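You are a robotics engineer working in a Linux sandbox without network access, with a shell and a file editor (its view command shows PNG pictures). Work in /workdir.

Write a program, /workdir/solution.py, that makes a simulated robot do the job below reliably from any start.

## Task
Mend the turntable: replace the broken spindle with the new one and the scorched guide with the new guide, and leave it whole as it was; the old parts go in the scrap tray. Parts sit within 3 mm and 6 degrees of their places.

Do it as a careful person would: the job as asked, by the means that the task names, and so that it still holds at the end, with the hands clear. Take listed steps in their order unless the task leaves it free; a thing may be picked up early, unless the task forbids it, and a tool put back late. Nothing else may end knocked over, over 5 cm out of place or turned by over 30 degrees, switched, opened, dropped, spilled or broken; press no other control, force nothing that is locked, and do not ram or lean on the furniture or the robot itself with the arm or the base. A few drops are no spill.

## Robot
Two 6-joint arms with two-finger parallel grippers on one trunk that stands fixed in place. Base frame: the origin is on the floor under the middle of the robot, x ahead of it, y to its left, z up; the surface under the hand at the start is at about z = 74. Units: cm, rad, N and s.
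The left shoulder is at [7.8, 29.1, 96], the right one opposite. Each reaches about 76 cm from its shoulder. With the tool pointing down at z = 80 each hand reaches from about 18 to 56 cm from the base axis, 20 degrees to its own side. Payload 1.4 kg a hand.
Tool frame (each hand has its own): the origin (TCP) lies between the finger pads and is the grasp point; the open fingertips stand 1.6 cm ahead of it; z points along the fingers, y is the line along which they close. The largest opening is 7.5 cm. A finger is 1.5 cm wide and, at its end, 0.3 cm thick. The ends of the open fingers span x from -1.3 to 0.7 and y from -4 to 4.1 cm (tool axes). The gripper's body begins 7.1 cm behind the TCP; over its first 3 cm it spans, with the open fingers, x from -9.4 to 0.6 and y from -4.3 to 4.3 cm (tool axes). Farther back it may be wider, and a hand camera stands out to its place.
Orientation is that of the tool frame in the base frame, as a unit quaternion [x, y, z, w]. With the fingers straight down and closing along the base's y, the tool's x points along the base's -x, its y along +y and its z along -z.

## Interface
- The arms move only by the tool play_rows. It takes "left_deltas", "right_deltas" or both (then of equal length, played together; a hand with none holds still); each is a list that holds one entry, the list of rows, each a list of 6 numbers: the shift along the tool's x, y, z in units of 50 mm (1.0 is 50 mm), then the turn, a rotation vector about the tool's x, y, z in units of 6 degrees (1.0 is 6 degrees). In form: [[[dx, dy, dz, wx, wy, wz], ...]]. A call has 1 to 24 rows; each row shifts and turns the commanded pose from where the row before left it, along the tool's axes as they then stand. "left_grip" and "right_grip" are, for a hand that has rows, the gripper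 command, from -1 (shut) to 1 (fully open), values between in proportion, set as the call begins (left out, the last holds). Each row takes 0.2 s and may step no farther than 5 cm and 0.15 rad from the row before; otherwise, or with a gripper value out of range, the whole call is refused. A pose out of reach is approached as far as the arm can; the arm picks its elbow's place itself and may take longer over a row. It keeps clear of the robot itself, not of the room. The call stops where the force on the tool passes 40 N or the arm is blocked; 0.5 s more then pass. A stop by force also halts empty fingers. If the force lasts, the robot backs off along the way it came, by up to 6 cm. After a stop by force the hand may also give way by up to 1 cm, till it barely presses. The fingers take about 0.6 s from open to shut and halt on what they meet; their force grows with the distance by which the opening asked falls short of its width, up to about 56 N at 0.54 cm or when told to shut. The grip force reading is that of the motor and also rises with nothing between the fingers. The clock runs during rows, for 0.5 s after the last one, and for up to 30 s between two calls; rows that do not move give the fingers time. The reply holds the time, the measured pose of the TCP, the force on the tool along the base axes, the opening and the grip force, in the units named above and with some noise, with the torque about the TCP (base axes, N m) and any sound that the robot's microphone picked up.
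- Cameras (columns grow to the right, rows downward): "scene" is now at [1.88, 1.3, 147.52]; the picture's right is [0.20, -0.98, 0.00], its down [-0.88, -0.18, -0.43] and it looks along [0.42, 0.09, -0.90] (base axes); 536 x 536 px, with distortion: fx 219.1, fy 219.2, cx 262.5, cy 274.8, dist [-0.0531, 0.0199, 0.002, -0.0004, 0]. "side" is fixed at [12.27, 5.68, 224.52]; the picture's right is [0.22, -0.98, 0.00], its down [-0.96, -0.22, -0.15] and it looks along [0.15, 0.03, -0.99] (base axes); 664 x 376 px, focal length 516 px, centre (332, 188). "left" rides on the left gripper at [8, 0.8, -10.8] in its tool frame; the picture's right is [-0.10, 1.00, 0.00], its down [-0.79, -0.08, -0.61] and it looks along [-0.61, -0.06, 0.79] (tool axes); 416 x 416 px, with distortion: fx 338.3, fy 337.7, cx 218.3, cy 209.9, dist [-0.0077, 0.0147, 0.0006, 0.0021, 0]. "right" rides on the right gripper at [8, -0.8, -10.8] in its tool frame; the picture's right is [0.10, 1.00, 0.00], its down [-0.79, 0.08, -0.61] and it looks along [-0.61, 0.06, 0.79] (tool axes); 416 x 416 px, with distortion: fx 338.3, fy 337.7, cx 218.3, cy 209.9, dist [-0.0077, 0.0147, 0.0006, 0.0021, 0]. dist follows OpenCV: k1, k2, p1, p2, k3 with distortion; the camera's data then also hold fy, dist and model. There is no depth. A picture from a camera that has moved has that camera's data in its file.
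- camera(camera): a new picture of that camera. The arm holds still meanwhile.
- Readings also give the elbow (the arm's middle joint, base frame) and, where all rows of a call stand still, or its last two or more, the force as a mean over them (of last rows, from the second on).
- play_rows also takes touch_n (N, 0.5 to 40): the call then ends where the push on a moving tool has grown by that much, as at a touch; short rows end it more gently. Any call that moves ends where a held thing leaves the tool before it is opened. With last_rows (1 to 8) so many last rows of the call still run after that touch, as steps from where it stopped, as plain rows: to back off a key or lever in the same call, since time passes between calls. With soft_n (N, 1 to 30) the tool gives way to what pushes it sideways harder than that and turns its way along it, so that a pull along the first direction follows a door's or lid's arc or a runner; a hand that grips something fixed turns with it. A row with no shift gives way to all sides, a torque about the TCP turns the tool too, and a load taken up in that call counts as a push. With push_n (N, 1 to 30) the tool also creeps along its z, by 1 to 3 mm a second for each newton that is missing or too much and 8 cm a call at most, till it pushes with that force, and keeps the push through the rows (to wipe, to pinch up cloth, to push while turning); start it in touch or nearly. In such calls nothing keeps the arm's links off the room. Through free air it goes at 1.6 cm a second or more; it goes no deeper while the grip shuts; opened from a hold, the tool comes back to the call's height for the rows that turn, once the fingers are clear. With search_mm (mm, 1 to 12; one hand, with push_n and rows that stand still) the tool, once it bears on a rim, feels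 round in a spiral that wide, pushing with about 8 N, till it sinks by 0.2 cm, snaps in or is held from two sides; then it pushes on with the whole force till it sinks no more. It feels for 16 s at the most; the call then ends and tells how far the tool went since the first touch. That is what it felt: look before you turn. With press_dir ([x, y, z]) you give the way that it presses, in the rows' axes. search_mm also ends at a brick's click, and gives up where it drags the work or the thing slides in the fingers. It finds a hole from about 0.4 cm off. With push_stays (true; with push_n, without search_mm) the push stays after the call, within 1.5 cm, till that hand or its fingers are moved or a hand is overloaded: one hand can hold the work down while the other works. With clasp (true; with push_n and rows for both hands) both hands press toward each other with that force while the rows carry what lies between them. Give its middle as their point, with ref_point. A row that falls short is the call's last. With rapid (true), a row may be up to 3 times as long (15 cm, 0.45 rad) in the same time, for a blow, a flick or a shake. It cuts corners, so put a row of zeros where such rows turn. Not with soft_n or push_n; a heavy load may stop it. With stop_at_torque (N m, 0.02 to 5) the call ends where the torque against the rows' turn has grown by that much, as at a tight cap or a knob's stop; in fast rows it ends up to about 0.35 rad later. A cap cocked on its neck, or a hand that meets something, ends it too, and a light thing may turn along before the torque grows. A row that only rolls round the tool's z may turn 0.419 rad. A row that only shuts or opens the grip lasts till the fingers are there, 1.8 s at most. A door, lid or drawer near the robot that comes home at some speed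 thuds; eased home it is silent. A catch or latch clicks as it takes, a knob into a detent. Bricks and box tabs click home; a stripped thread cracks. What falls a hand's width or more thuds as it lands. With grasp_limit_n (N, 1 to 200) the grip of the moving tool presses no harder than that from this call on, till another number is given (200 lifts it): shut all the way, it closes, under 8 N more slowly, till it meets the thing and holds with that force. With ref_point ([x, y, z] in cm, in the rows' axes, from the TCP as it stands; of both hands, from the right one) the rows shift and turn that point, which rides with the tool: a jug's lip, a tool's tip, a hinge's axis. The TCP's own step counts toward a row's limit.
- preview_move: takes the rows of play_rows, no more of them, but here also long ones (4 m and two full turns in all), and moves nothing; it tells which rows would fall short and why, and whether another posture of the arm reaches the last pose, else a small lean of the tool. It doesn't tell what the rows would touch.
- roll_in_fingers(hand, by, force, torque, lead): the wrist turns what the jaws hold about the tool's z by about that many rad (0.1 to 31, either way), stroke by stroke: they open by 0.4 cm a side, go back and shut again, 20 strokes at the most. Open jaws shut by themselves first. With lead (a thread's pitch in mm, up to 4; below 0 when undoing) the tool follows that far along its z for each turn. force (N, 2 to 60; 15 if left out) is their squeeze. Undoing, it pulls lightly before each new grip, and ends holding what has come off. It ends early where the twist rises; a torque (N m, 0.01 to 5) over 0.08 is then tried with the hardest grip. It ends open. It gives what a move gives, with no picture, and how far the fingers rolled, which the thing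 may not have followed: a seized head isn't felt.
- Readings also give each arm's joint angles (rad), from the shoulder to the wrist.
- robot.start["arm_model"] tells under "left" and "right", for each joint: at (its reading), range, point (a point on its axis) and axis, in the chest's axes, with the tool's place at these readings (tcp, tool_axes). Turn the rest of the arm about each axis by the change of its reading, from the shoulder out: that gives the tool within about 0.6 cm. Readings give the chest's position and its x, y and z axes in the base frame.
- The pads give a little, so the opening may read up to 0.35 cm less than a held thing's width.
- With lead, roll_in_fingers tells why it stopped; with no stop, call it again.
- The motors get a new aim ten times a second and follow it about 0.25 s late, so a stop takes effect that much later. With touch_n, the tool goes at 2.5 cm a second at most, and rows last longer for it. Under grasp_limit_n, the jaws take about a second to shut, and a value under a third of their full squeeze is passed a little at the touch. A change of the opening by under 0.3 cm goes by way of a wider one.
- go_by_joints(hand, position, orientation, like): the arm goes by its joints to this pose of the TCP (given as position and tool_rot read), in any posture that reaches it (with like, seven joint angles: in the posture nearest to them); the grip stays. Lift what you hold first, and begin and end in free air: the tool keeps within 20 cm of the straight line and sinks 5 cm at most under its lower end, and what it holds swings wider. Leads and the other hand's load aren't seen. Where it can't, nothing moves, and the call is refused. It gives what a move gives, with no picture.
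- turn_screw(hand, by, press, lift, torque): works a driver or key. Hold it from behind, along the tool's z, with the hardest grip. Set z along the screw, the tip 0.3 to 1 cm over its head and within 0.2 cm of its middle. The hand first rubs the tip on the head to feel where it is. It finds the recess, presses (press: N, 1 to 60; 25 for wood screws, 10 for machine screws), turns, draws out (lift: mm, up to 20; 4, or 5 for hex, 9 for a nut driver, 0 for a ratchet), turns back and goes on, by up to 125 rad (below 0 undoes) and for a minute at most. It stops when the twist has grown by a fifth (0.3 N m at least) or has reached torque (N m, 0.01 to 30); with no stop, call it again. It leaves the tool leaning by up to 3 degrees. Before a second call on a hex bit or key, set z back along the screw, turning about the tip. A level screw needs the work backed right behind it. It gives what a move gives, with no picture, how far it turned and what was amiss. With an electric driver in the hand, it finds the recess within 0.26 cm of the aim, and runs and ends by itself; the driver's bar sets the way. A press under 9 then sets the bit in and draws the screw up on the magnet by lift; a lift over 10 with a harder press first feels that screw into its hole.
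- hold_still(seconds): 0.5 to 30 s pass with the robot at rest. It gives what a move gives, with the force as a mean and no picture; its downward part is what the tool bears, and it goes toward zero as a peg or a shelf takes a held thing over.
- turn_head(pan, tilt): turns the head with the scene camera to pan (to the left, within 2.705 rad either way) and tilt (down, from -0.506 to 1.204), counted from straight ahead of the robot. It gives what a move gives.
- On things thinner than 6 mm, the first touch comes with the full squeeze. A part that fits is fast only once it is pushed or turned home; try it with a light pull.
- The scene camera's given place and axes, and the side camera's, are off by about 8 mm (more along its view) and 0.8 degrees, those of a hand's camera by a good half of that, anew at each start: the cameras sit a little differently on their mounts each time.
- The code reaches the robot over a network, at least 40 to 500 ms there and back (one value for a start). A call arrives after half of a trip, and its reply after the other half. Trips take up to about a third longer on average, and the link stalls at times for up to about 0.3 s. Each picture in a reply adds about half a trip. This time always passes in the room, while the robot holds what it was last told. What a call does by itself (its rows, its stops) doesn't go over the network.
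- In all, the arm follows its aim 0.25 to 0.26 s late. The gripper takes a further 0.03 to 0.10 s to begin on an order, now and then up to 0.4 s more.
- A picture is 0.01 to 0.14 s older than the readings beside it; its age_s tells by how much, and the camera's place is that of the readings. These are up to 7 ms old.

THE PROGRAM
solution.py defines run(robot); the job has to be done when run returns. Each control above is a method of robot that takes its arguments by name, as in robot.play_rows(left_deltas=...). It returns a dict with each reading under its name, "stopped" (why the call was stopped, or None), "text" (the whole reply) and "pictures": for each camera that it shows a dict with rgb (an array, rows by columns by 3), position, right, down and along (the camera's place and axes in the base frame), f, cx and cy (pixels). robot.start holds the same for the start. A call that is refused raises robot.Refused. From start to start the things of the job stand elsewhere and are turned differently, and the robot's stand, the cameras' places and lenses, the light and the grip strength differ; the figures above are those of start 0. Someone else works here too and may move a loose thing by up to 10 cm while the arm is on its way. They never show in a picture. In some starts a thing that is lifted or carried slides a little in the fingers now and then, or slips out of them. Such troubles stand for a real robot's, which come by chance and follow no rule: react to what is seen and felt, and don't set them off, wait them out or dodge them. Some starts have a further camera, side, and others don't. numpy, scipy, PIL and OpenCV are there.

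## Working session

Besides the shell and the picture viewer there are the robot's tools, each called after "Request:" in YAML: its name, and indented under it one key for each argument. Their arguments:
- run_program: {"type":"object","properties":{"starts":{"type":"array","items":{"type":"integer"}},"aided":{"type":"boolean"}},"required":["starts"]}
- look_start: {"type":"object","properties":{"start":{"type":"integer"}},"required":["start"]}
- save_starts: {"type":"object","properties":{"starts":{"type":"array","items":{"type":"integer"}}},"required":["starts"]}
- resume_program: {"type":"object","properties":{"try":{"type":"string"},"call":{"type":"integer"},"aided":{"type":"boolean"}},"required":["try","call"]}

Start 0 reads:
t: 0.0
left_position: [29.59, 15.23, 102.41]
left_tool_rot: [0.004, 1.0, -0.003, -0.002]
left_contact_force: [-0.6, -0.2, -0.9]
left_ft_torque: [-0.01, 0.0, 0.04]
left_grip_width: 7.49
left_gripper_force: 0.1
left_joint angles: [0.483, 0.183, 0.0, 1.449, 1.51, 1.564, 0.475]
left_elbow: [12.09, 26.79, 122.01]
right_position: [25.54, -8.99, 102.37]
right_tool_rot: [-0.007, 1.0, 0.005, -0.003]
right_contact_force: [-0.3, 0.2, -0.6]
right_ft_torque: [0.04, 0.01, 0.0]
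right_grip_width: 7.49
right_gripper_force: 0.1
right_joint angles: [0.716, 0.192, 0.0, 1.44, 1.508, 1.559, 0.702]
right_elbow: [11.31, -25.4, 121.9]
chest position: [0.01, -0.01, 95.99]
chest axes: [[1.0, -0.0002, 0.0], [0.0002, 1.0, 0.0], [0.0, 0.0, 1.0]]
head pan, tilt: [0.199, 1.122]
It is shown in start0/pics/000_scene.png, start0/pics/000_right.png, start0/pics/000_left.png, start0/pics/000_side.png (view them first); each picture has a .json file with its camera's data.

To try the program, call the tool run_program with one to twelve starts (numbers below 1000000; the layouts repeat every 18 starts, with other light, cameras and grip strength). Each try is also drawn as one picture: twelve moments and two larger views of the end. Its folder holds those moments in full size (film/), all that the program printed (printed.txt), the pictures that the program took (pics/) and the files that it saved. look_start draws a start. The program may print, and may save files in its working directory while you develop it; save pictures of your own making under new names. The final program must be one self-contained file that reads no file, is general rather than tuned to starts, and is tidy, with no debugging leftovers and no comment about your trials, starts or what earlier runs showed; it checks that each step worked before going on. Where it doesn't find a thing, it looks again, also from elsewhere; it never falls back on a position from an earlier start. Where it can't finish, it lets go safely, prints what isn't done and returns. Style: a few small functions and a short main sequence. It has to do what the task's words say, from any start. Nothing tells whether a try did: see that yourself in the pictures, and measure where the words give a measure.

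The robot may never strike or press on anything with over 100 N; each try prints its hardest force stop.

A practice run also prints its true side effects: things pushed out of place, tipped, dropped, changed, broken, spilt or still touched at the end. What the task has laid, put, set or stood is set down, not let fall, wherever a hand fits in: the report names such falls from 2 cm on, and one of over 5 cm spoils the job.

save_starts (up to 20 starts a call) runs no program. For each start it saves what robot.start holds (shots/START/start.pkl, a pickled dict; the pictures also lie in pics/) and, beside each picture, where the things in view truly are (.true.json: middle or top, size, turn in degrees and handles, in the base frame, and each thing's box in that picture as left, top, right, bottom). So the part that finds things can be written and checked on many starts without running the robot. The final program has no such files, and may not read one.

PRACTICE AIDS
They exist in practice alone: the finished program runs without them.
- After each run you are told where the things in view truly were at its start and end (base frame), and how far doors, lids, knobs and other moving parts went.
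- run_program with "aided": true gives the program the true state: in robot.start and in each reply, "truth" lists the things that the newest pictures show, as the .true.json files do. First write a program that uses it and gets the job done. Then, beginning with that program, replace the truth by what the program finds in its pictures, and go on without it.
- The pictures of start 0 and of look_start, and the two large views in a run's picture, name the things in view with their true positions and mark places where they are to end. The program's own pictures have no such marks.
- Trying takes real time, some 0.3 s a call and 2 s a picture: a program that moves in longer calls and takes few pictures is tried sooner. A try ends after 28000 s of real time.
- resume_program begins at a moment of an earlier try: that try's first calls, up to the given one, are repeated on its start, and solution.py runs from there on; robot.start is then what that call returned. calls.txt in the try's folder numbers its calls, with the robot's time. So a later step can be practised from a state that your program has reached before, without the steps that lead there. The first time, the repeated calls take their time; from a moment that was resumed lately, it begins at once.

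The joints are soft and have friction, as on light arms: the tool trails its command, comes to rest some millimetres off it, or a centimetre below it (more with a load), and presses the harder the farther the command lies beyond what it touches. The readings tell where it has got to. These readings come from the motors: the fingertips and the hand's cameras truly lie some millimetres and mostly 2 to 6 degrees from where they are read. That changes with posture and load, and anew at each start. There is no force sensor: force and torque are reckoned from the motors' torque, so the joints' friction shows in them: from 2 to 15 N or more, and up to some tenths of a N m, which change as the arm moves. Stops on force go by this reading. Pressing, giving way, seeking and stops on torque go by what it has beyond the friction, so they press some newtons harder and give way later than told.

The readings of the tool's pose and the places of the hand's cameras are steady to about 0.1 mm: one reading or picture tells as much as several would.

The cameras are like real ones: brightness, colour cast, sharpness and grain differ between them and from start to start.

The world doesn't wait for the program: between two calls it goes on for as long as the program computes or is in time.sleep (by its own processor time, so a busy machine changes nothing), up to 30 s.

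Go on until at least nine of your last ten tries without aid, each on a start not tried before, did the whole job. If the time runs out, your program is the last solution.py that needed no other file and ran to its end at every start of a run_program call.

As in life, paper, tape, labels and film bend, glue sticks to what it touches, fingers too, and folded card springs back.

```bash
cd /workdir; ls -laR . | head -50; cat start0/pics/*.json; nproc; free -g
```

```text
.:
total 16
drwxr-xr-x  4 agent agent 4096 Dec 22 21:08 .
drwxr-xr-x 22 root  root  4096 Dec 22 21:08 ..
drwxr-xr-x  2 agent agent 4096 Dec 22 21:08 pics
drwxr-xr-x  3 agent agent 4096 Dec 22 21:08 start0

./pics:
total 8
drwxr-xr-x 2 agent agent 4096 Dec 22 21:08 .
drwxr-xr-x 4 agent agent 4096 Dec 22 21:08 ..

./start0:
total 12
drwxr-xr-x 3 agent agent 4096 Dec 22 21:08 .
drwxr-xr-x 4 agent agent 4096 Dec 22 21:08 ..
drwxr-xr-x 2 agent agent 4096 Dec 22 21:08 pics

./start0/pics:
total 1180
drwxr-xr-x 2 agent agent   4096 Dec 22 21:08 .
drwxr-xr-x 3 agent agent   4096 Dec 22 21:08 ..
-rw-r--r-- 1 agent agent    276 Jan  1  1970 000_left.json
-rw-r--r-- 1 agent agent 217731 Jan  1  1970 000_left.png
-rw-r--r-- 1 agent agent    272 Jan  1  1970 000_right.json
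-rw-r--r-- 1 agent agent 213884 Jan  1  1970 000_right.png
-rw-r--r-- 1 agent agent    271 Jan  1  1970 000_scene.json
-rw-r--r-- 1 agent agent 350129 Jan  1  1970 000_scene.png
-rw-r--r-- 1 agent agent    194 Jan  1  1970 000_side.json
-rw-r--r-- 1 agent agent 390170 Jan  1  1970 000_side.png
{"position": [21.64, 16.18, 113.33], "right": [0.1083, 0.9941, -0.0069], "down": [0.7875, -0.0815, 0.6108], "along": [0.6066, -0.0715, -0.7917], "f": 338.3, "cx": 218.3, "cy": 209.9, "fy": 337.7, "dist": [-0.0077, 0.0147, 0.0006, 0.0021, 0], "model": "radial", "age_s": 0.031}{"position": [17.68, -10.01, 113.22], "right": [-0.11, 0.9939, 0.0095], "down": [0.7905, 0.0816, 0.607], "along": [0.6026, 0.0743, -0.7946], "f": 338.3, "cx": 218.3, "cy": 209.9, "fy": 337.7, "dist": [-0.0077, 0.0147, 0.0006, 0.0021, 0], "model": "radial", "age_s": 0.024}{"position": [1.88, 1.3, 147.52], "right": [0.1969, -0.9804, 0.0], "down": [-0.8838, -0.1775, -0.4329], "along": [0.4244, 0.0852, -0.9015], "f": 219.1, "cx": 262.5, "cy": 274.8, "fy": 219.2, "dist": [-0.0531, 0.0199, 0.002, -0.0004, 0], "model": "radial", "age_s": 0.037}{"position": [12.27, 5.68, 224.52], "right": [0.2196, -0.9756, 0.0], "down": [-0.9643, -0.2171, -0.1519], "along": [0.1482, 0.0334, -0.9884], "f": 516.5, "cx": 332.0, "cy": 188.0, "age_s": 0.04}2
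               total        used        free      shared  buff/cache   available
Mem:               3           0           3           0           0           3
Swap:              0           0           0
```

View /workdir/start0/pics/000_scene.png

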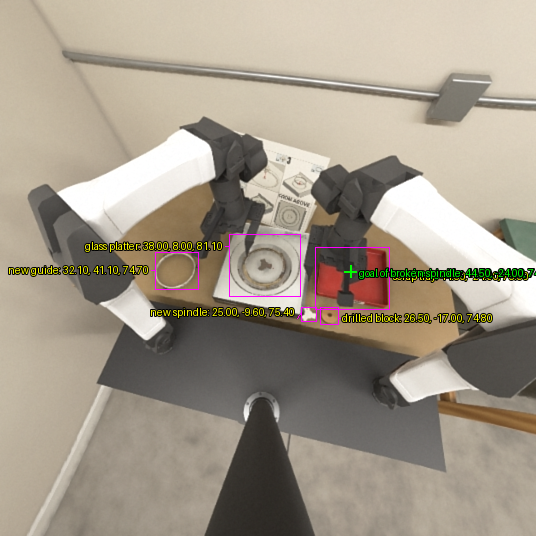

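View /workdir/start0/pics/000_right.png

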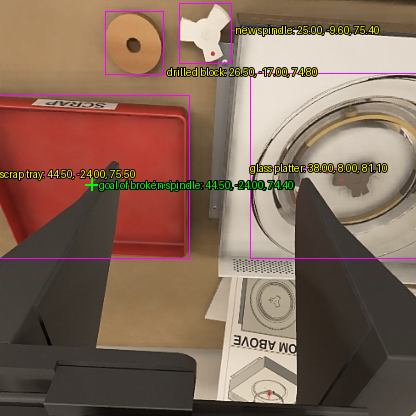

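View /workdir/start0/pics/000_left.png

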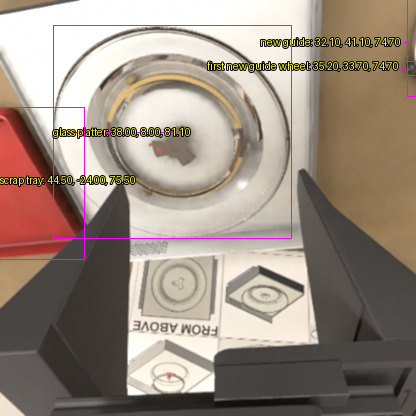

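View /workdir/start0/pics/000_side.png

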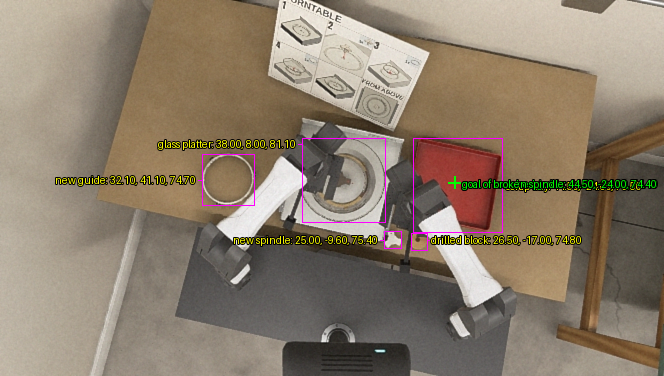

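Request:
save_starts:
  starts: [0,1,2,3,4,5,6,7,8,9,10,11,12,13,14,15,16,17]

```text
shots/0: start.pkl, pics/000_scene.true.json, pics/000_right.true.json, pics/000_left.true.json, pics/000_side.true.json
shots/1: start.pkl, pics/000_scene.true.json, pics/000_right.true.json, pics/000_left.true.json, pics/000_side.true.json
shots/2: start.pkl, pics/000_scene.true.json, pics/000_right.true.json, pics/000_left.true.json, pics/000_side.true.json
shots/3: start.pkl, pics/000_scene.true.json, pics/000_right.true.json, pics/000_left.true.json, pics/000_side.true.json
shots/4: start.pkl, pics/000_scene.true.json, pics/000_right.true.json, pics/000_left.true.json, pics/000_side.true.json
shots/5: start.pkl, pics/000_scene.true.json, pics/000_right.true.json, pics/000_left.true.json, pics/000_side.true.json
shots/6: start.pkl, pics/000_scene.true.json, pics/000_right.true.json, pics/000_left.true.json, pics/000_side.true.json
shots/7: start.pkl, pics/000_scene.true.json, pics/000_right.true.json, pics/000_left.true.json, pics/000_side.true.json
shots/8: start.pkl, pics/000_scene.true.json, pics/000_right.true.json, pics/000_left.true.json, pics/000_side.true.json
shots/9: start.pkl, pics/000_scene.true.json, pics/000_right.true.json, pics/000_left.true.json, pics/000_side.true.json
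shots/10: start.pkl, pics/000_scene.true.json, pics/000_right.true.json, pics/000_left.true.json, pics/000_side.true.json
shots/11: start.pkl, pics/000_scene.true.json, pics/000_right.true.json, pics/000_left.true.json, pics/000_side.true.json
shots/12: start.pkl, pics/000_scene.true.json, pics/000_right.true.json, pics/000_left.true.json, pics/000_side.true.json
shots/13: start.pkl, pics/000_scene.true.json, pics/000_right.true.json, pics/000_left.true.json, pics/000_side.true.json
shots/14: start.pkl, pics/000_scene.true.json, pics/000_right.true.json, pics/000_left.true.json, pics/000_side.true.json
shots/15: start.pkl, pics/000_scene.true.json, pics/000_right.true.json, pics/000_left.true.json, pics/000_side.true.json
shots/16: start.pkl, pics/000_scene.true.json, pics/000_right.true.json, pics/000_left.true.json, pics/000_side.true.json
shots/17: start.pkl, pics/000_scene.true.json, pics/000_right.true.json, pics/000_left.true.json, pics/000_side.true.json
```

```bash
cd /workdir; ls shots/0/pics; for f in shots/0/pics/*.true.json; do echo $f; cat $f; echo; done; python3 -c "
import pickle
d=pickle.load(open('shots/0/start.pkl','rb'))
for k,v in d.items():
    if k=='pictures':
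        for c,p in v.items(): print(c,{a:(b.shape if a=='rgb' else b) for a,b in p.items()})
    else: print(k,repr(v))
"; python3 -V; pip list 2>/dev/null
```

```text
000_left.json
000_left.png
000_left.true.json
000_right.json
000_right.png
000_right.true.json
000_scene.json
000_scene.png
000_scene.true.json
000_side.json
000_side.png
000_side.true.json
shots/0/pics/000_left.true.json
{"time_s": 0.0, "things": [{"name": "new guide", "centre": [32.1, 41.1, 74.7], "size": [15.2, 15.0, 0.8], "yaw": -68.0, "tilt": 0, "foot_top_z": [74.3, 75.1], "box": [407, -12, 441, 96]}, {"name": "glass platter", "centre": [38.0, 8.0, 81.1], "size": [24.7, 24.3, 2.4], "yaw": -90.0, "tilt": 0, "foot_top_z": [79.9, 82.2], "box": [53, 25, 291, 238]}, {"name": "new spindle", "centre": [25.0, -9.6, 75.4], "size": [4.6, 5.4, 2.9], "yaw": 23.0, "tilt": 0, "foot_top_z": [74.0, 76.9]}, {"name": "scrap", "top": [44.5, -24.0, 74.4], "size": [24.4, 22.4], "yaw": -90.0}, {"name": "drilled block", "centre": [26.5, -17.0, 74.8], "size": [5.6, 5.6, 1.6], "yaw": -90.0, "tilt": 0, "foot_top_z": [74.0, 75.6]}, {"name": "first new guide wheel", "centre": [35.2, 33.7, 74.7], "moves": "turns", "axis": [0.38, -0.92, 0.0], "pivot": [35.2, 33.7, 74.7], "now": 0.0, "shut_open": [0.0, 360.0], "box": [405, 61, 416, 75]}, {"name": "scrap tray", "centre": [44.5, -24.0, 75.5], "size": [25.0, 23.0, 3.0], "yaw": -90.0, "tilt": 0, "foot_top_z": [74.0, 77.0], "box": [-2, 107, 84, 259]}]}
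shots/0/pics/000_right.true.json
{"time_s": 0.0, "things": [{"name": "new guide", "centre": [32.1, 41.1, 74.7], "size": [15.2, 15.0, 0.8], "yaw": -68.0, "tilt": 0, "foot_top_z": [74.3, 75.1]}, {"name": "glass platter", "centre": [38.0, 8.0, 81.1], "size": [24.7, 24.3, 2.4], "yaw": -90.0, "tilt": 0, "foot_top_z": [79.9, 82.2], "box": [250, 73, 440, 258]}, {"name": "new spindle", "centre": [25.0, -9.6, 75.4], "size": [4.6, 5.4, 2.9], "yaw": 23.0, "tilt": 0, "foot_top_z": [74.0, 76.9], "box": [179, 3, 231, 63]}, {"name": "scrap", "top": [44.5, -24.0, 74.4], "size": [24.4, 22.4], "yaw": -90.0}, {"name": "drilled block", "centre": [26.5, -17.0, 74.8], "size": [5.6, 5.6, 1.6], "yaw": -90.0, "tilt": 0, "foot_top_z": [74.0, 75.6], "box": [105, 11, 163, 74]}, {"name": "first new guide wheel", "centre": [35.2, 33.7, 74.7], "moves": "turns", "axis": [0.38, -0.92, 0.0], "pivot": [35.2, 33.7, 74.7], "now": 0.0, "shut_open": [0.0, 360.0]}, {"name": "scrap tray", "centre": [44.5, -24.0, 75.5], "size": [25.0, 23.0, 3.0], "yaw": -90.0, "tilt": 0, "foot_top_z": [74.0, 77.0], "box": [-2, 95, 189, 258]}]}
shots/0/pics/000_scene.true.json
{"time_s": 0.0, "things": [{"name": "new guide", "centre": [32.1, 41.1, 74.7], "size": [15.2, 15.0, 0.8], "yaw": -68.0, "tilt": 0, "foot_top_z": [74.3, 75.1], "box": [155, 252, 198, 289]}, {"name": "glass platter", "centre": [38.0, 8.0, 81.1], "size": [24.7, 24.3, 2.4], "yaw": -90.0, "tilt": 0, "foot_top_z": [79.9, 82.2], "box": [229, 234, 300, 296]}, {"name": "new spindle", "centre": [25.0, -9.6, 75.4], "size": [4.6, 5.4, 2.9], "yaw": 23.0, "tilt": 0, "foot_top_z": [74.0, 76.9], "box": [301, 307, 316, 321]}, {"name": "scrap", "top": [44.5, -24.0, 74.4], "size": [24.4, 22.4], "yaw": -90.0}, {"name": "drilled block", "centre": [26.5, -17.0, 74.8], "size": [5.6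, 5.6, 1.6], "yaw": -90.0, "tilt": 0, "foot_top_z": [74.0, 75.6], "box": [320, 307, 338, 324]}, {"name": "first new guide wheel", "centre": [35.2, 33.7, 74.7], "moves": "turns", "axis": [0.38, -0.92, 0.0], "pivot": [35.2, 33.7, 74.7], "now": 0.0, "shut_open": [0.0, 360.0]}, {"name": "scrap tray", "centre": [44.5, -24.0, 75.5], "size": [25.0, 23.0, 3.0], "yaw": -90.0, "tilt": 0, "foot_top_z": [74.0, 77.0], "box": [315, 247, 389, 309]}]}
shots/0/pics/000_side.true.json
{"time_s": 0.0, "things": [{"name": "new guide", "centre": [32.1, 41.1, 74.7], "size": [15.2, 15.0, 0.8], "yaw": -68.0, "tilt": 0, "foot_top_z": [74.3, 75.1], "box": [202, 154, 254, 205]}, {"name": "glass platter", "centre": [38.0, 8.0, 81.1], "size": [24.7, 24.3, 2.4], "yaw": -90.0, "tilt": 0, "foot_top_z": [79.9, 82.2], "box": [302, 138, 385, 222]}, {"name": "new spindle", "centre": [25.0, -9.6, 75.4], "size": [4.6, 5.4, 2.9], "yaw": 23.0, "tilt": 0, "foot_top_z": [74.0, 76.9], "box": [384, 231, 401, 248]}, {"name": "scrap", "top": [44.5, -24.0, 74.4], "size": [24.4, 22.4], "yaw": -90.0}, {"name": "drilled block", "centre": [26.5, -17.0, 74.8], "size": [5.6, 5.6, 1.6], "yaw": -90.0, "tilt": 0, "foot_top_z": [74.0, 75.6], "box": [411, 233, 427, 250]}, {"name": "first new guide wheel", "centre": [35.2, 33.7, 74.7], "moves": "turns", "axis": [0.38, -0.92, 0.0], "pivot": [35.2, 33.7, 74.7], "now": 0.0, "shut_open": [0.0, 360.0]}, {"name": "scrap tray", "centre": [44.5, -24.0, 75.5], "size": [25.0, 23.0, 3.0], "yaw": -90.0, "tilt": 0, "foot_top_z": [74.0, 77.0], "box": [413, 138, 502, 232]}]}
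stopped None
text 't: 0.0\nleft_position: [29.59, 15.23, 102.41]\nleft_tool_rot: [0.004, 1.0, -0.003, -0.002]\nleft_contact_force: [-0.6, -0.2, -0.9]\nleft_ft_torque: [-0.01, 0.0, 0.04]\nleft_grip_width: 7.49\nleft_gripper_force: 0.1\nleft_joint angles: [0.483, 0.183, 0.0, 1.449, 1.51, 1.564, 0.475]\nleft_elbow: [12.09, 26.79, 122.01]\nright_position: [25.54, -8.99, 102.37]\nright_tool_rot: [-0.007, 1.0, 0.005, -0.003]\nright_contact_force: [-0.3, 0.2, -0.6]\nright_ft_torque: [0.04, 0.01, 0.0]\nright_grip_width: 7.49\nright_gripper_force: 0.1\nright_joint angles: [0.716, 0.192, 0.0, 1.44, 1.508, 1.559, 0.702]\nright_elbow: [11.31, -25.4, 121.9]\nchest position: [0.01, -0.01, 95.99]\nchest axes: [[1.0, -0.0002, 0.0], [0.0002, 1.0, 0.0], [0.0, 0.0, 1.0]]\nhead pan, tilt: [0.199, 1.122]'
t 0.0
left_position [29.59, 15.23, 102.41]
left_tool_rot [0.004, 1.0, -0.003, -0.002]
left_contact_force [-0.6, -0.2, -0.9]
left_ft_torque [-0.01, 0.0, 0.04]
left_grip_width 7.49
left_gripper_force 0.1
left_joint angles [0.483, 0.183, 0.0, 1.449, 1.51, 1.564, 0.475]
left_elbow [12.09, 26.79, 122.01]
right_position [25.54, -8.99, 102.37]
right_tool_rot [-0.007, 1.0, 0.005, -0.003]
right_contact_force [-0.3, 0.2, -0.6]
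right_ft_torque [0.04, 0.01, 0.0]
right_grip_width 7.49
right_gripper_force 0.1
right_joint angles [0.716, 0.192, 0.0, 1.44, 1.508, 1.559, 0.702]
right_elbow [11.31, -25.4, 121.9]
chest position [0.01, -0.01, 95.99]
chest axes [[1.0, -0.0002, 0.0], [0.0002, 1.0, 0.0], [0.0, 0.0, 1.0]]
head pan, tilt [0.199, 1.122]
scene {'position': array([  1.88,   1.3 , 147.52]), 'right': array([ 0.1969, -0.9804,  0.    ]), 'down': array([-0.8838, -0.1775, -0.4329]), 'along': array([ 0.4244,  0.0852, -0.9015]), 'f': 219.1, 'cx': 262.5, 'cy': 274.8, 'fy': 219.2, 'dist': array([-0.0531,  0.0199,  0.002 , -0.0004,  0.    ]), 'model': 'radial', 'age_s': 0.037, 'rgb': (536, 536, 3)}
right {'position': array([ 17.68, -10.01, 113.22]), 'right': array([-0.11  ,  0.9939,  0.0095]), 'down': array([0.7905, 0.0816, 0.607 ]), 'along': array([ 0.6026,  0.0743, -0.7946]), 'f': 338.3, 'cx': 218.3, 'cy': 209.9, 'fy': 337.7, 'dist': array([-0.0077,  0.0147,  0.0006,  0.0021,  0.    ]), 'model': 'radial', 'age_s': 0.024, 'rgb': (416, 416, 3)}
left {'position': array([ 21.64,  16.18, 113.33]), 'right': array([ 0.1083,  0.9941, -0.0069]), 'down': array([ 0.7875, -0.0815,  0.6108]), 'along': array([ 0.6066, -0.0715, -0.7917]), 'f': 338.3, 'cx': 218.3, 'cy': 209.9, 'fy': 337.7, 'dist': array([-0.0077,  0.0147,  0.0006,  0.0021,  0.    ]), 'model': 'radial', 'age_s': 0.031, 'rgb': (416, 416, 3)}
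side {'position': array([ 12.27,   5.68, 224.52]), 'right': array([ 0.2196, -0.9756,  0.    ]), 'down': array([-0.9643, -0.2171, -0.1519]), 'along': array([ 0.1482,  0.0334, -0.9884]), 'f': 516.5, 'cx': 332.0, 'cy': 188.0, 'age_s': 0.04, 'rgb': (376, 664, 3)}
arm_model {'left': {'at': [0.48311, 0.18396, 0.0, 1.44775, 1.50971, 1.56416, 0.47403], 'range': [[-2.58309, 3.01942], [-1.53589, 2.05949], [0.0, 0.0], [0.03491, 3.05433], [-1.53589, 1.53589], [0.03491, 3.10669], [-2.05949, 2.05949]], 'point': [[6.0, 30.0, -4.09], [7.77, 29.07, 0.0], [7.77, 29.07, 0.0], [12.05, 26.83, 25.95], [34.03, 15.3, 30.45], [37.53, 13.46, 23.05], [34.02, 15.28, 19.52]], 'axis': [[0.0, 0.0, -1.0], [0.4645, 0.8856, 0.0], [0.0, 0.0, 0.0], [0.4645, 0.8856, 0.0], [0.4645, 0.8856, 0.0], [0.8856, -0.4645, 0.0002], [0.0029, 0.0059, 1.0]], 'slides': [False, False, False, False, False, False, False], 'tcp': [29.58, 15.24, 6.43], 'tool_axes': [[-1.0, 0.0091, 0.0028], [0.0091, 0.9999, -0.0059], [-0.0029, -0.0059, -1.0]]}, 'right': {'at': [0.71541, 0.19234, 0.0, 1.44025, 1.50849, 1.5584, 0.7011], 'range': [[-2.58309, 3.01942], [-1.53589, 2.05949], [0.0, 0.0], [0.03491, 3.05433], [-1.53589, 1.53589], [0.03491, 3.10669], [-2.05949, 2.05949]], 'point': [[6.0, -30.0, -4.09], [7.51, -28.69, 0.0], [7.51, -28.69, 0.0], [11.32, -25.38, 25.91], [30.06, -9.09, 30.39], [33.04, -6.5, 22.99], [30.03, -9.06, 19.46]], 'axis': [[0.0, 0.0, 1.0], [-0.6559, 0.7549, 0.0], [0.0, 0.0, 0.0], [-0.6559, 0.7549, 0.0], [-0.6559, 0.7549, 0.0], [-0.7549, -0.6559, -0.0006], [-0.0077, 0.0097, -0.9999]], 'slides': [False, False, False, False, False, False, False], 'tcp': [25.53, -8.99, 6.39], 'tool_axes': [[-0.9999, -0.0143, 0.0076], [-0.0143, 0.9999, 0.0099], [-0.0077, 0.0097, -0.9999]]}}
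Python 3.13.15
```

```bash
cd /workdir; python3 -c "
import json,glob,pickle
for s in range(18):
    d=pickle.load(open(f'shots/{s}/start.pkl','rb'))
    print('==',s,list(d['pictures']),d['left_position'],d['right_position'],d['head pan, tilt'],d['chest position'], d['pictures']['scene']['position'],d['pictures']['scene']['f'],d['pictures']['left']['f'],d['pictures']['left']['rgb'].shape,d['pictures']['scene']['rgb'].shape)
    seen={}
    for f in glob.glob(f'shots/{s}/pics/*.true.json'):
        for t in json.load(open(f))['things']: seen[t['name']]=t
    for n,t in seen.items():
        print('   ',n,t.get('centre',t.get('top')),t.get('size'),t.get('yaw'),t.get('tilt'),t.get('foot_top_z'))
"
python3 -c "
import cv2,numpy,scipy,PIL;print(cv2.__version__,numpy.__version__,scipy.__version__,PIL.__version__)"
python3 -c "import matplotlib; print(matplotlib.__version__)"; which gcc g++
```

```text
== 0 ['scene', 'right', 'left', 'side'] [29.59, 15.23, 102.41] [25.54, -8.99, 102.37] [0.199, 1.122] [0.01, -0.01, 95.99] [  1.88   1.3  147.52] 219.1 338.3 (416, 416, 3) (536, 536, 3)
    new guide [32.1, 41.1, 74.7] [15.2, 15.0, 0.8] -68.0 0 [74.3, 75.1]
    glass platter [38.0, 8.0, 81.1] [24.7, 24.3, 2.4] -90.0 0 [79.9, 82.2]
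    new spindle [25.0, -9.6, 75.4] [4.6, 5.4, 2.9] 23.0 0 [74.0, 76.9]
    scrap [44.5, -24.0, 74.4] [24.4, 22.4] -90.0 None None
    drilled block [26.5, -17.0, 74.8] [5.6, 5.6, 1.6] -90.0 0 [74.0, 75.6]
    first new guide wheel [35.2, 33.7, 74.7] None None None None
    scrap tray [44.5, -24.0, 75.5] [25.0, 23.0, 3.0] -90.0 0 [74.0, 77.0]
4.12.0 2.3.5 1.16.1 12.3.0Traceback (most recent call last):
  File "<string>", line 5, in <module>
    print('==',s,list(d['pictures']),d['left_position'],d['right_position'],d['head pan, tilt'],d['chest position'], d['pictures']['scene']['position'],d['pictures']['scene']['f'],d['pictures']['left']['f'],d['pictures']['left']['rgb'].shape,d['pictures']['scene']['rgb'].shape)
                                                                            ~^^^^^^^^^^^^^^^^^^
KeyError: 'head pan, tilt'
Traceback (most recent call last):
  File "<string>", line 1, in <module>
    import matplotlib; print(matplotlib.__version__)
    ^^^^^^^^^^^^^^^^^
ModuleNotFoundError: No module named 'matplotlib'
which: no gcc in (/usr/local/sbin:/usr/local/bin:/usr/sbin:/usr/bin:/sbin:/bin)
which: no g++ in (/usr/local/sbin:/usr/local/bin:/usr/sbin:/usr/bin:/sbin:/bin)
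```

```bash
cd /workdir; mkdir -p v; python3 -c "
import cv2,numpy as np
ims=[cv2.imread(f'shots/{s}/pics/000_side.png') for s in range(18)]
ims=[cv2.resize(i,(664,376)) for i in ims]
cv2.imwrite('v/side_a.png',np.vstack([np.hstack(ims[i*3:i*3+3]) for i in range(3)]))
cv2.imwrite('v/side_b.png',np.vstack([np.hstack(ims[i*3:i*3+3]) for i in range(3,6)]))
"
```

```text
(no output)
```

View /workdir/v/side_a.png

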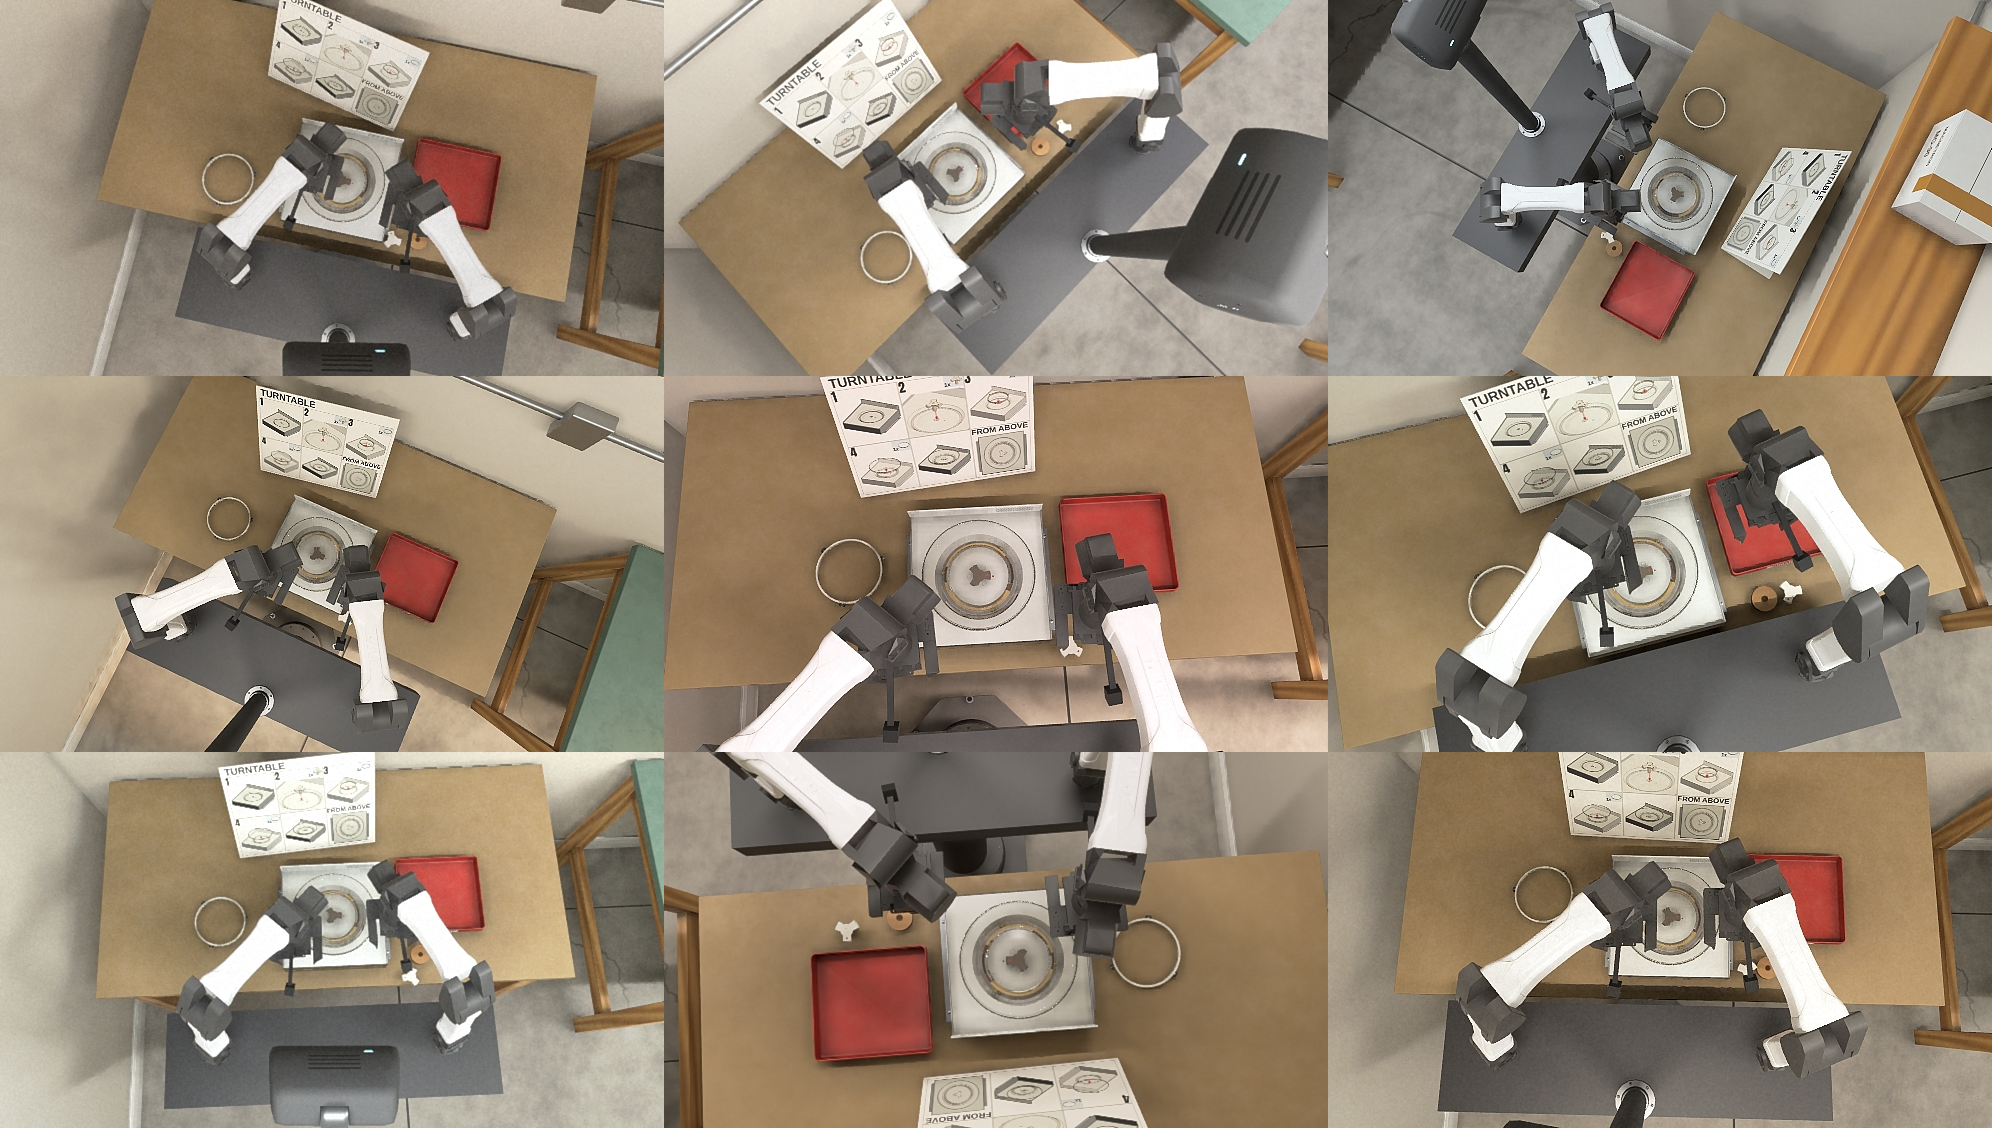

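```bash
cd /workdir; python3 -c "
import json,glob,pickle
for s in range(18):
    d=pickle.load(open(f'shots/{s}/start.pkl','rb'))
    print('==',s,list(d['pictures']),d['left_position'],d['right_position'],d.get('head pan, tilt'),d['chest position'], d['pictures']['scene']['position'],d['pictures']['scene']['along'],d['pictures']['scene']['f'],d['pictures']['left']['f'],d['pictures']['left']['rgb'].shape[:2],d['pictures']['scene']['rgb'].shape[:2])
    seen={}
    for f in glob.glob(f'shots/{s}/pics/*.true.json'):
        for t in json.load(open(f))['things']: seen[t['name']]=t
    print('   ',' | '.join(f\"{n} {t.get('centre',t.get('top'))} {t.get('yaw')}\" + (f\" tilt {t.get('tilt')}\" if t.get('tilt') else '') for n,t in seen.items() if n not in ('scrap',) and 'wheel' not in n))
"

```

```text
== 0 ['scene', 'right', 'left', 'side'] [29.59, 15.23, 102.41] [25.54, -8.99, 102.37] [0.199, 1.122] [0.01, -0.01, 95.99] [  1.88   1.3  147.52] [ 0.4244  0.0852 -0.9015] 219.1 338.3 (416, 416) (536, 536)
    new guide [32.1, 41.1, 74.7] -68.0 | glass platter [38.0, 8.0, 81.1] -90.0 | new spindle [25.0, -9.6, 75.4] 23.0 | drilled block [26.5, -17.0, 74.8] -90.0 | scrap tray [44.5, -24.0, 75.5] -90.0
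== 1 ['scene', 'right', 'left', 'side'] [30.97, 24.9, 99.34] [26.51, -6.17, 99.37] None [0.01, -0.01, 96.0] [ 17.66 -82.81 107.24] [ 0.161   0.9606 -0.2265] 445.2 338.3 (416, 416) (536, 536)
    new guide [35.4, 44.6, 74.7] -94.0 | glass platter [38.0, 13.0, 81.1] -90.0 | new spindle [25.9, -21.1, 75.4] -16.0 | scorched guide [38.0, 13.0, 79.2] -40.0 | drilled block [26.5, -12.0, 74.8] -90.0 | scrap tray [44.5, -19.0, 75.5] -90.0
== 2 ['scene', 'right', 'left', 'side'] [25.39, 9.53, 102.46] [30.56, -12.87, 99.27] None [0.01, -0.0, 96.0] [  9.38 -82.84 130.07] [ 0.4293  0.7811 -0.4533] 562.8 338.3 (416, 416) (536, 536)
    new guide [41.9, 36.5, 74.7] -67.0 | glass platter [48.0, 3.0, 81.1] -90.0 | new spindle [34.4, -19.8, 75.4] -156.0 | drilled block [38.1, -22.5, 74.8] -89.0 | scrap tray [54.5, -29.0, 75.5] -90.0
== 3 ['scene', 'right', 'left', 'side'] [25.58, 9.08, 102.14] [30.93, -12.1, 99.32] None [-0.01, -0.0, 96.01] [  4.29 -88.81 108.41] [ 0.3875  0.8871 -0.2507] 452.8 338.3 (416, 416) (536, 536)
    new guide [42.5, 36.9, 74.7] -68.0 | glass platter [43.0, 3.0, 81.1] -90.0 | new spindle [28.1, -14.2, 75.4] -11.0 | scorched guide [43.0, 3.0, 79.2] -40.0 | drilled block [31.5, -22.0, 74.8] -90.0 | scrap tray [49.5, -29.0, 75.5] -90.0
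== 4 ['scene', 'right', 'left', 'side'] [26.78, 5.47, 99.49] [30.17, -25.4, 99.32] None [0.01, -0.01, 95.99] [  31.88 -102.01  120.86] [ 0.1905  0.8992 -0.394 ] 629.6 338.3 (416, 416) (536, 536)
    new guide [52.1, 22.5, 74.7] -71.0 | glass platter [48.0, -7.0, 81.1] -90.0 | new spindle [31.6, -26.2, 75.4] -121.0 | drilled block [36.5, -32.0, 74.8] -90.0 | scrap tray [54.5, -39.0, 75.5] -90.0
== 5 ['scene', 'right', 'left', 'side'] [27.0, 4.14, 99.49] [30.95, -24.48, 99.28] None [-0.0, 0.01, 96.01] [  -7.21 -163.73  144.7 ] [ 0.2216  0.915  -0.3371] 685.9 338.3 (416, 416) (536, 536)
    new guide [36.1, 29.0, 74.7] -84.0 | glass platter [33.0, -2.0, 81.1] -90.0 | new spindle [21.3, -32.5, 75.4] 146.0 | drilled block [21.5, -27.0, 74.8] -90.0 | scrap tray [39.5, -34.0, 75.5] -90.0 | leaflet [66.4, 1.4, 87.3] -84.0
== 6 ['scene', 'right', 'left', 'side'] [26.27, 7.52, 99.34] [29.48, -15.7, 99.33] None [0.01, -0.01, 96.01] [   6.45 -125.9   138.9 ] [ 0.2253  0.8836 -0.4106] 669.1 338.3 (416, 416) (536, 536)
    new guide [44.3, 31.7, 74.7] -80.0 | glass platter [43.0, -2.0, 81.1] -90.0 | new spindle [24.8, -23.4, 75.4] 97.0 | drilled block [31.5, -27.0, 74.8] -90.0 | scrap tray [49.5, -34.0, 75.5] -90.0
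== 7 ['scene', 'right', 'left', 'side'] [31.8, 23.5, 99.3] [26.59, -5.55, 99.3] None [-0.0, 0.0, 95.99] [   2.57 -105.64  142.94] [ 0.358   0.8197 -0.447 ] 685.9 338.3 (416, 416) (536, 536)
    new guide [43.3, 41.2, 74.7] -71.0 | glass platter [43.0, 13.0, 81.1] -90.0 | new spindle [33.7, -23.4, 75.4] 0.0 | drilled block [31.5, -12.0, 74.8] -90.0 | scrap tray [49.5, -19.0, 75.5] -90.0
== 8 ['scene', 'right', 'left', 'side'] [27.25, 2.2, 99.52] [27.55, -18.9, 103.06] None [-0.01, -0.0, 96.01] [  4.57 -94.26 131.33] [ 0.3144  0.8109 -0.4936] 502.1 338.3 (416, 416) (536, 536)
    new guide [44.6, 26.1, 74.7] -39.0 | glass platter [38.0, -7.0, 81.1] -90.0 | new spindle [25.4, -26.6, 75.4] -170.0 | drilled block [26.5, -32.0, 74.8] -90.0 | scrap tray [44.5, -39.0, 75.5] -90.0
== 9 ['scene', 'right', 'left', 'side'] [27.03, 3.91, 99.55] [27.48, -18.96, 103.04] None [-0.02, -0.02, 96.01] [  23.32 -101.02  122.46] [ 0.1382  0.9081 -0.3953] 481.0 338.3 (416, 416) (536, 536)
    new guide [44.1, 22.2, 74.7] -64.0 | glass platter [43.0, -7.0, 81.1] -90.0 | new spindle [31.1, -40.5, 75.4] -85.0 | drilled block [31.5, -32.0, 74.8] -90.0 | scrap tray [49.5, -39.0, 75.5] -90.0
== 10 ['scene', 'right', 'left', 'side'] [28.58, 17.47, 99.31] [26.35, -7.36, 99.28] None [0.01, -0.0, 96.02] [ -55.3  -122.07  144.93] [ 0.5837  0.739  -0.3364] 685.9 338.3 (416, 416) (536, 536)
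    new guide [46.1, 42.0, 74.7] -66.0 | glass platter [48.0, 13.0, 81.1] -90.0 | new spindle [31.5, -14.1, 75.2] -95.0 tilt 57 | drilled block [36.2, -15.4, 74.8] -92.0 | scrap tray [54.5, -19.0, 75.5] -90.0
== 11 ['scene', 'right', 'left', 'side'] [30.86, 12.66, 99.45] [26.09, -7.24, 99.33] None [0.01, -0.02, 96.01] [ 25.29 -86.55 118.72] [ 0.2176  0.9112 -0.3497] 612.7 338.3 (416, 416) (536, 536)
    new guide [34.9, 40.6, 74.7] -69.0 | glass platter [43.0, 8.0, 81.1] -90.0 | new spindle [30.0, -24.4, 75.4] 149.0 | drilled block [33.0, -22.6, 74.8] -101.0 | scrap tray [49.5, -24.0, 75.5] -90.0
== 12 ['scene', 'right', 'left', 'side'] [26.5, 6.82, 99.48] [32.91, -21.64, 99.34] None [-0.02, -0.0, 96.0] [  5.59 -96.82 125.68] [ 0.3778  0.8347 -0.4006] 460.5 338.3 (416, 416) (536, 536)
    new guide [41.6, 25.2, 74.7] -82.0 | glass platter [48.0, -7.0, 81.1] -90.0 | new spindle [29.2, -25.8, 75.4] -58.0 | drilled block [36.5, -32.0, 74.8] -90.0 | scrap tray [54.5, -39.0, 75.5] -90.0
== 13 ['scene', 'right', 'left', 'side'] [33.37, 21.2, 99.31] [26.08, -7.92, 99.27] None [-0.02, -0.0, 95.99] [ 13.37 -86.95 112.5 ] [ 0.254   0.9289 -0.2695] 438.4 338.3 (416, 416) (536, 536)
    new guide [42.5, 39.4, 74.7] -57.0 | glass platter [43.0, 8.0, 81.1] -90.0 | new spindle [26.0, -16.7, 75.4] 6.0 | scorched guide [43.0, 8.0, 79.2] -40.0 | drilled block [31.5, -17.0, 74.8] -90.0 | scrap tray [49.5, -24.0, 75.5] -90.0
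== 14 ['scene', 'right', 'left', 'side'] [29.91, 14.68, 99.33] [30.91, -12.19, 99.34] None [0.01, -0.0, 96.0] [  8.12 -83.33 130.86] [ 0.3265  0.8068 -0.4925] 488.6 338.3 (416, 416) (536, 536)
    new guide [41.1, 33.1, 74.7] -84.0 | glass platter [43.0, 3.0, 81.1] -90.0 | new spindle [29.4, -15.5, 75.4] 115.0 | drilled block [31.5, -22.0, 74.8] -90.0 | scrap tray [49.5, -29.0, 75.5] -90.0
== 15 ['scene', 'right', 'left', 'side'] [27.26, 44.93, 98.99] [29.69, -14.9, 99.34] None [0.0, -0.01, 96.01] [ -2.5  -82.4  118.01] [ 0.5788  0.7383 -0.3463] 607.8 338.3 (416, 416) (536, 536)
    new guide [50.5, 33.9, 74.7] -65.0 | glass platter [48.0, 3.0, 81.1] -90.0 | new spindle [36.1, -31.6, 75.4] 5.0 | drilled block [36.5, -22.0, 74.8] -90.0 | scrap tray [54.5, -29.0, 75.5] -90.0
== 16 ['scene', 'right', 'left', 'side'] [30.58, 25.16, 99.28] [26.32, -7.63, 99.31] None [0.01, 0.01, 96.0] [ 53.98 -77.25 126.71] [-0.1997  0.8522 -0.4837] 539.9 338.3 (416, 416) (536, 536)
    new guide [31.8, 44.0, 74.7] -80.0 | glass platter [38.0, 13.0, 81.1] -90.0 | new spindle [25.3, -18.6, 75.4] 167.0 | drilled block [28.1, -14.9, 74.8] -100.0 | scrap tray [44.5, -19.0, 75.5] -90.0 | leaflet [68.6, 10.3, 87.3] -93.0
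== 17 ['scene', 'right', 'left', 'side'] [28.77, 16.98, 99.41] [26.62, -5.47, 101.68] None [-0.0, -0.0, 96.0] [ 21.46 -81.87 112.73] [ 0.2547  0.9257 -0.2796] 559.6 338.3 (416, 416) (536, 536)
    new guide [36.5, 46.1, 74.7] -64.0 | glass platter [43.0, 13.0, 81.1] -90.0 | new spindle [29.5, -10.4, 75.4] -122.0 | scorched guide [43.0, 13.0, 79.2] -40.0 | drilled block [28.6, -14.9, 74.8] -85.0 | scrap tray [49.5, -19.0, 75.5] -90.0
```

```bash
cd /workdir; python3 -c "
import cv2,numpy as np
ims=[cv2.imread(f'shots/{s}/pics/000_scene.png') for s in range(18)]
ims=[cv2.resize(i,(400,400),interpolation=cv2.INTER_AREA) for i in ims]
cv2.imwrite('v/scene_a.png',np.vstack([np.hstack(ims[i*5+1:i*5+6]) for i in range(3)]))
"
```

```text
(no output)
```

View /workdir/v/scene_a.png

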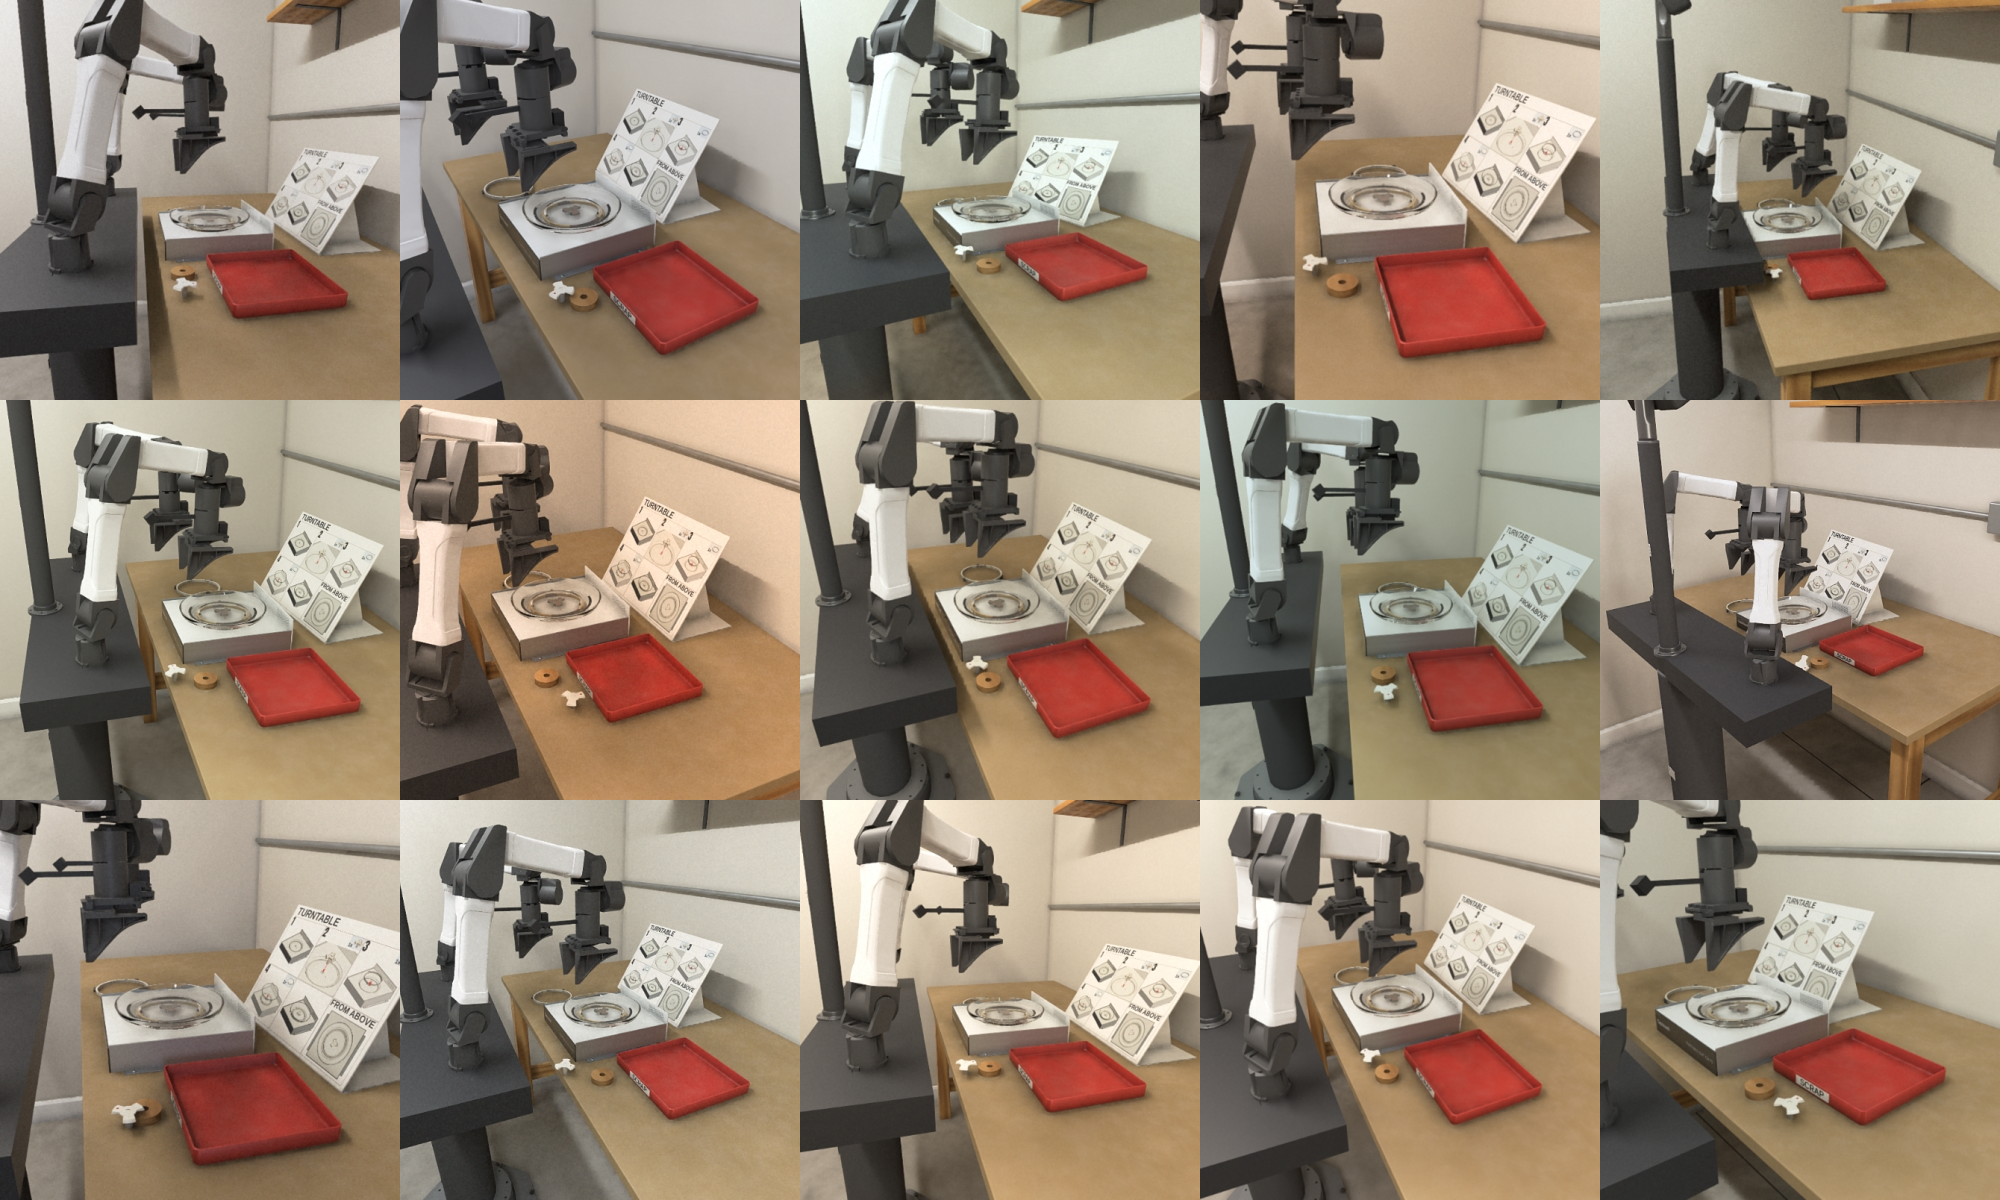

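Request:
look_start:
  start: 10

```text
t: 0.0
left_position: [28.58, 17.47, 99.31]
left_tool_rot: [0.006, 1.0, 0.004, 0.003]
left_contact_force: [0.3, -0.4, -0.3]
left_ft_torque: [0.03, -0.01, -0.01]
left_grip_width: 7.51
left_gripper_force: 0.0
left_joint angles: [0.442, 0.094, 0.0, 1.674, 1.37, 1.58, 0.431]
left_elbow: [10.09, 28.11, 122.3]
right_position: [26.35, -7.36, 99.28]
right_tool_rot: [-0.005, 1.0, -0.004, 0.003]
right_contact_force: [-0.1, 0.0, 0.4]
right_ft_torque: [0.02, -0.03, -0.02]
right_grip_width: 7.51
right_gripper_force: 0.1
right_joint angles: [0.747, 0.246, 0.0, 1.496, 1.4, 1.581, 0.737]
right_elbow: [12.19, -24.31, 121.59]
chest position: [0.01, -0.0, 96.02]
chest axes: [[1.0, -0.0002, 0.0], [0.0002, 1.0, 0.0], [0.0, 0.0, 1.0]]
pictures: runs/002_start10/pics/000_scene.png, runs/002_start10/pics/000_right.png, runs/002_start10/pics/000_left.png, runs/002_start10/pics/000_side.png
```

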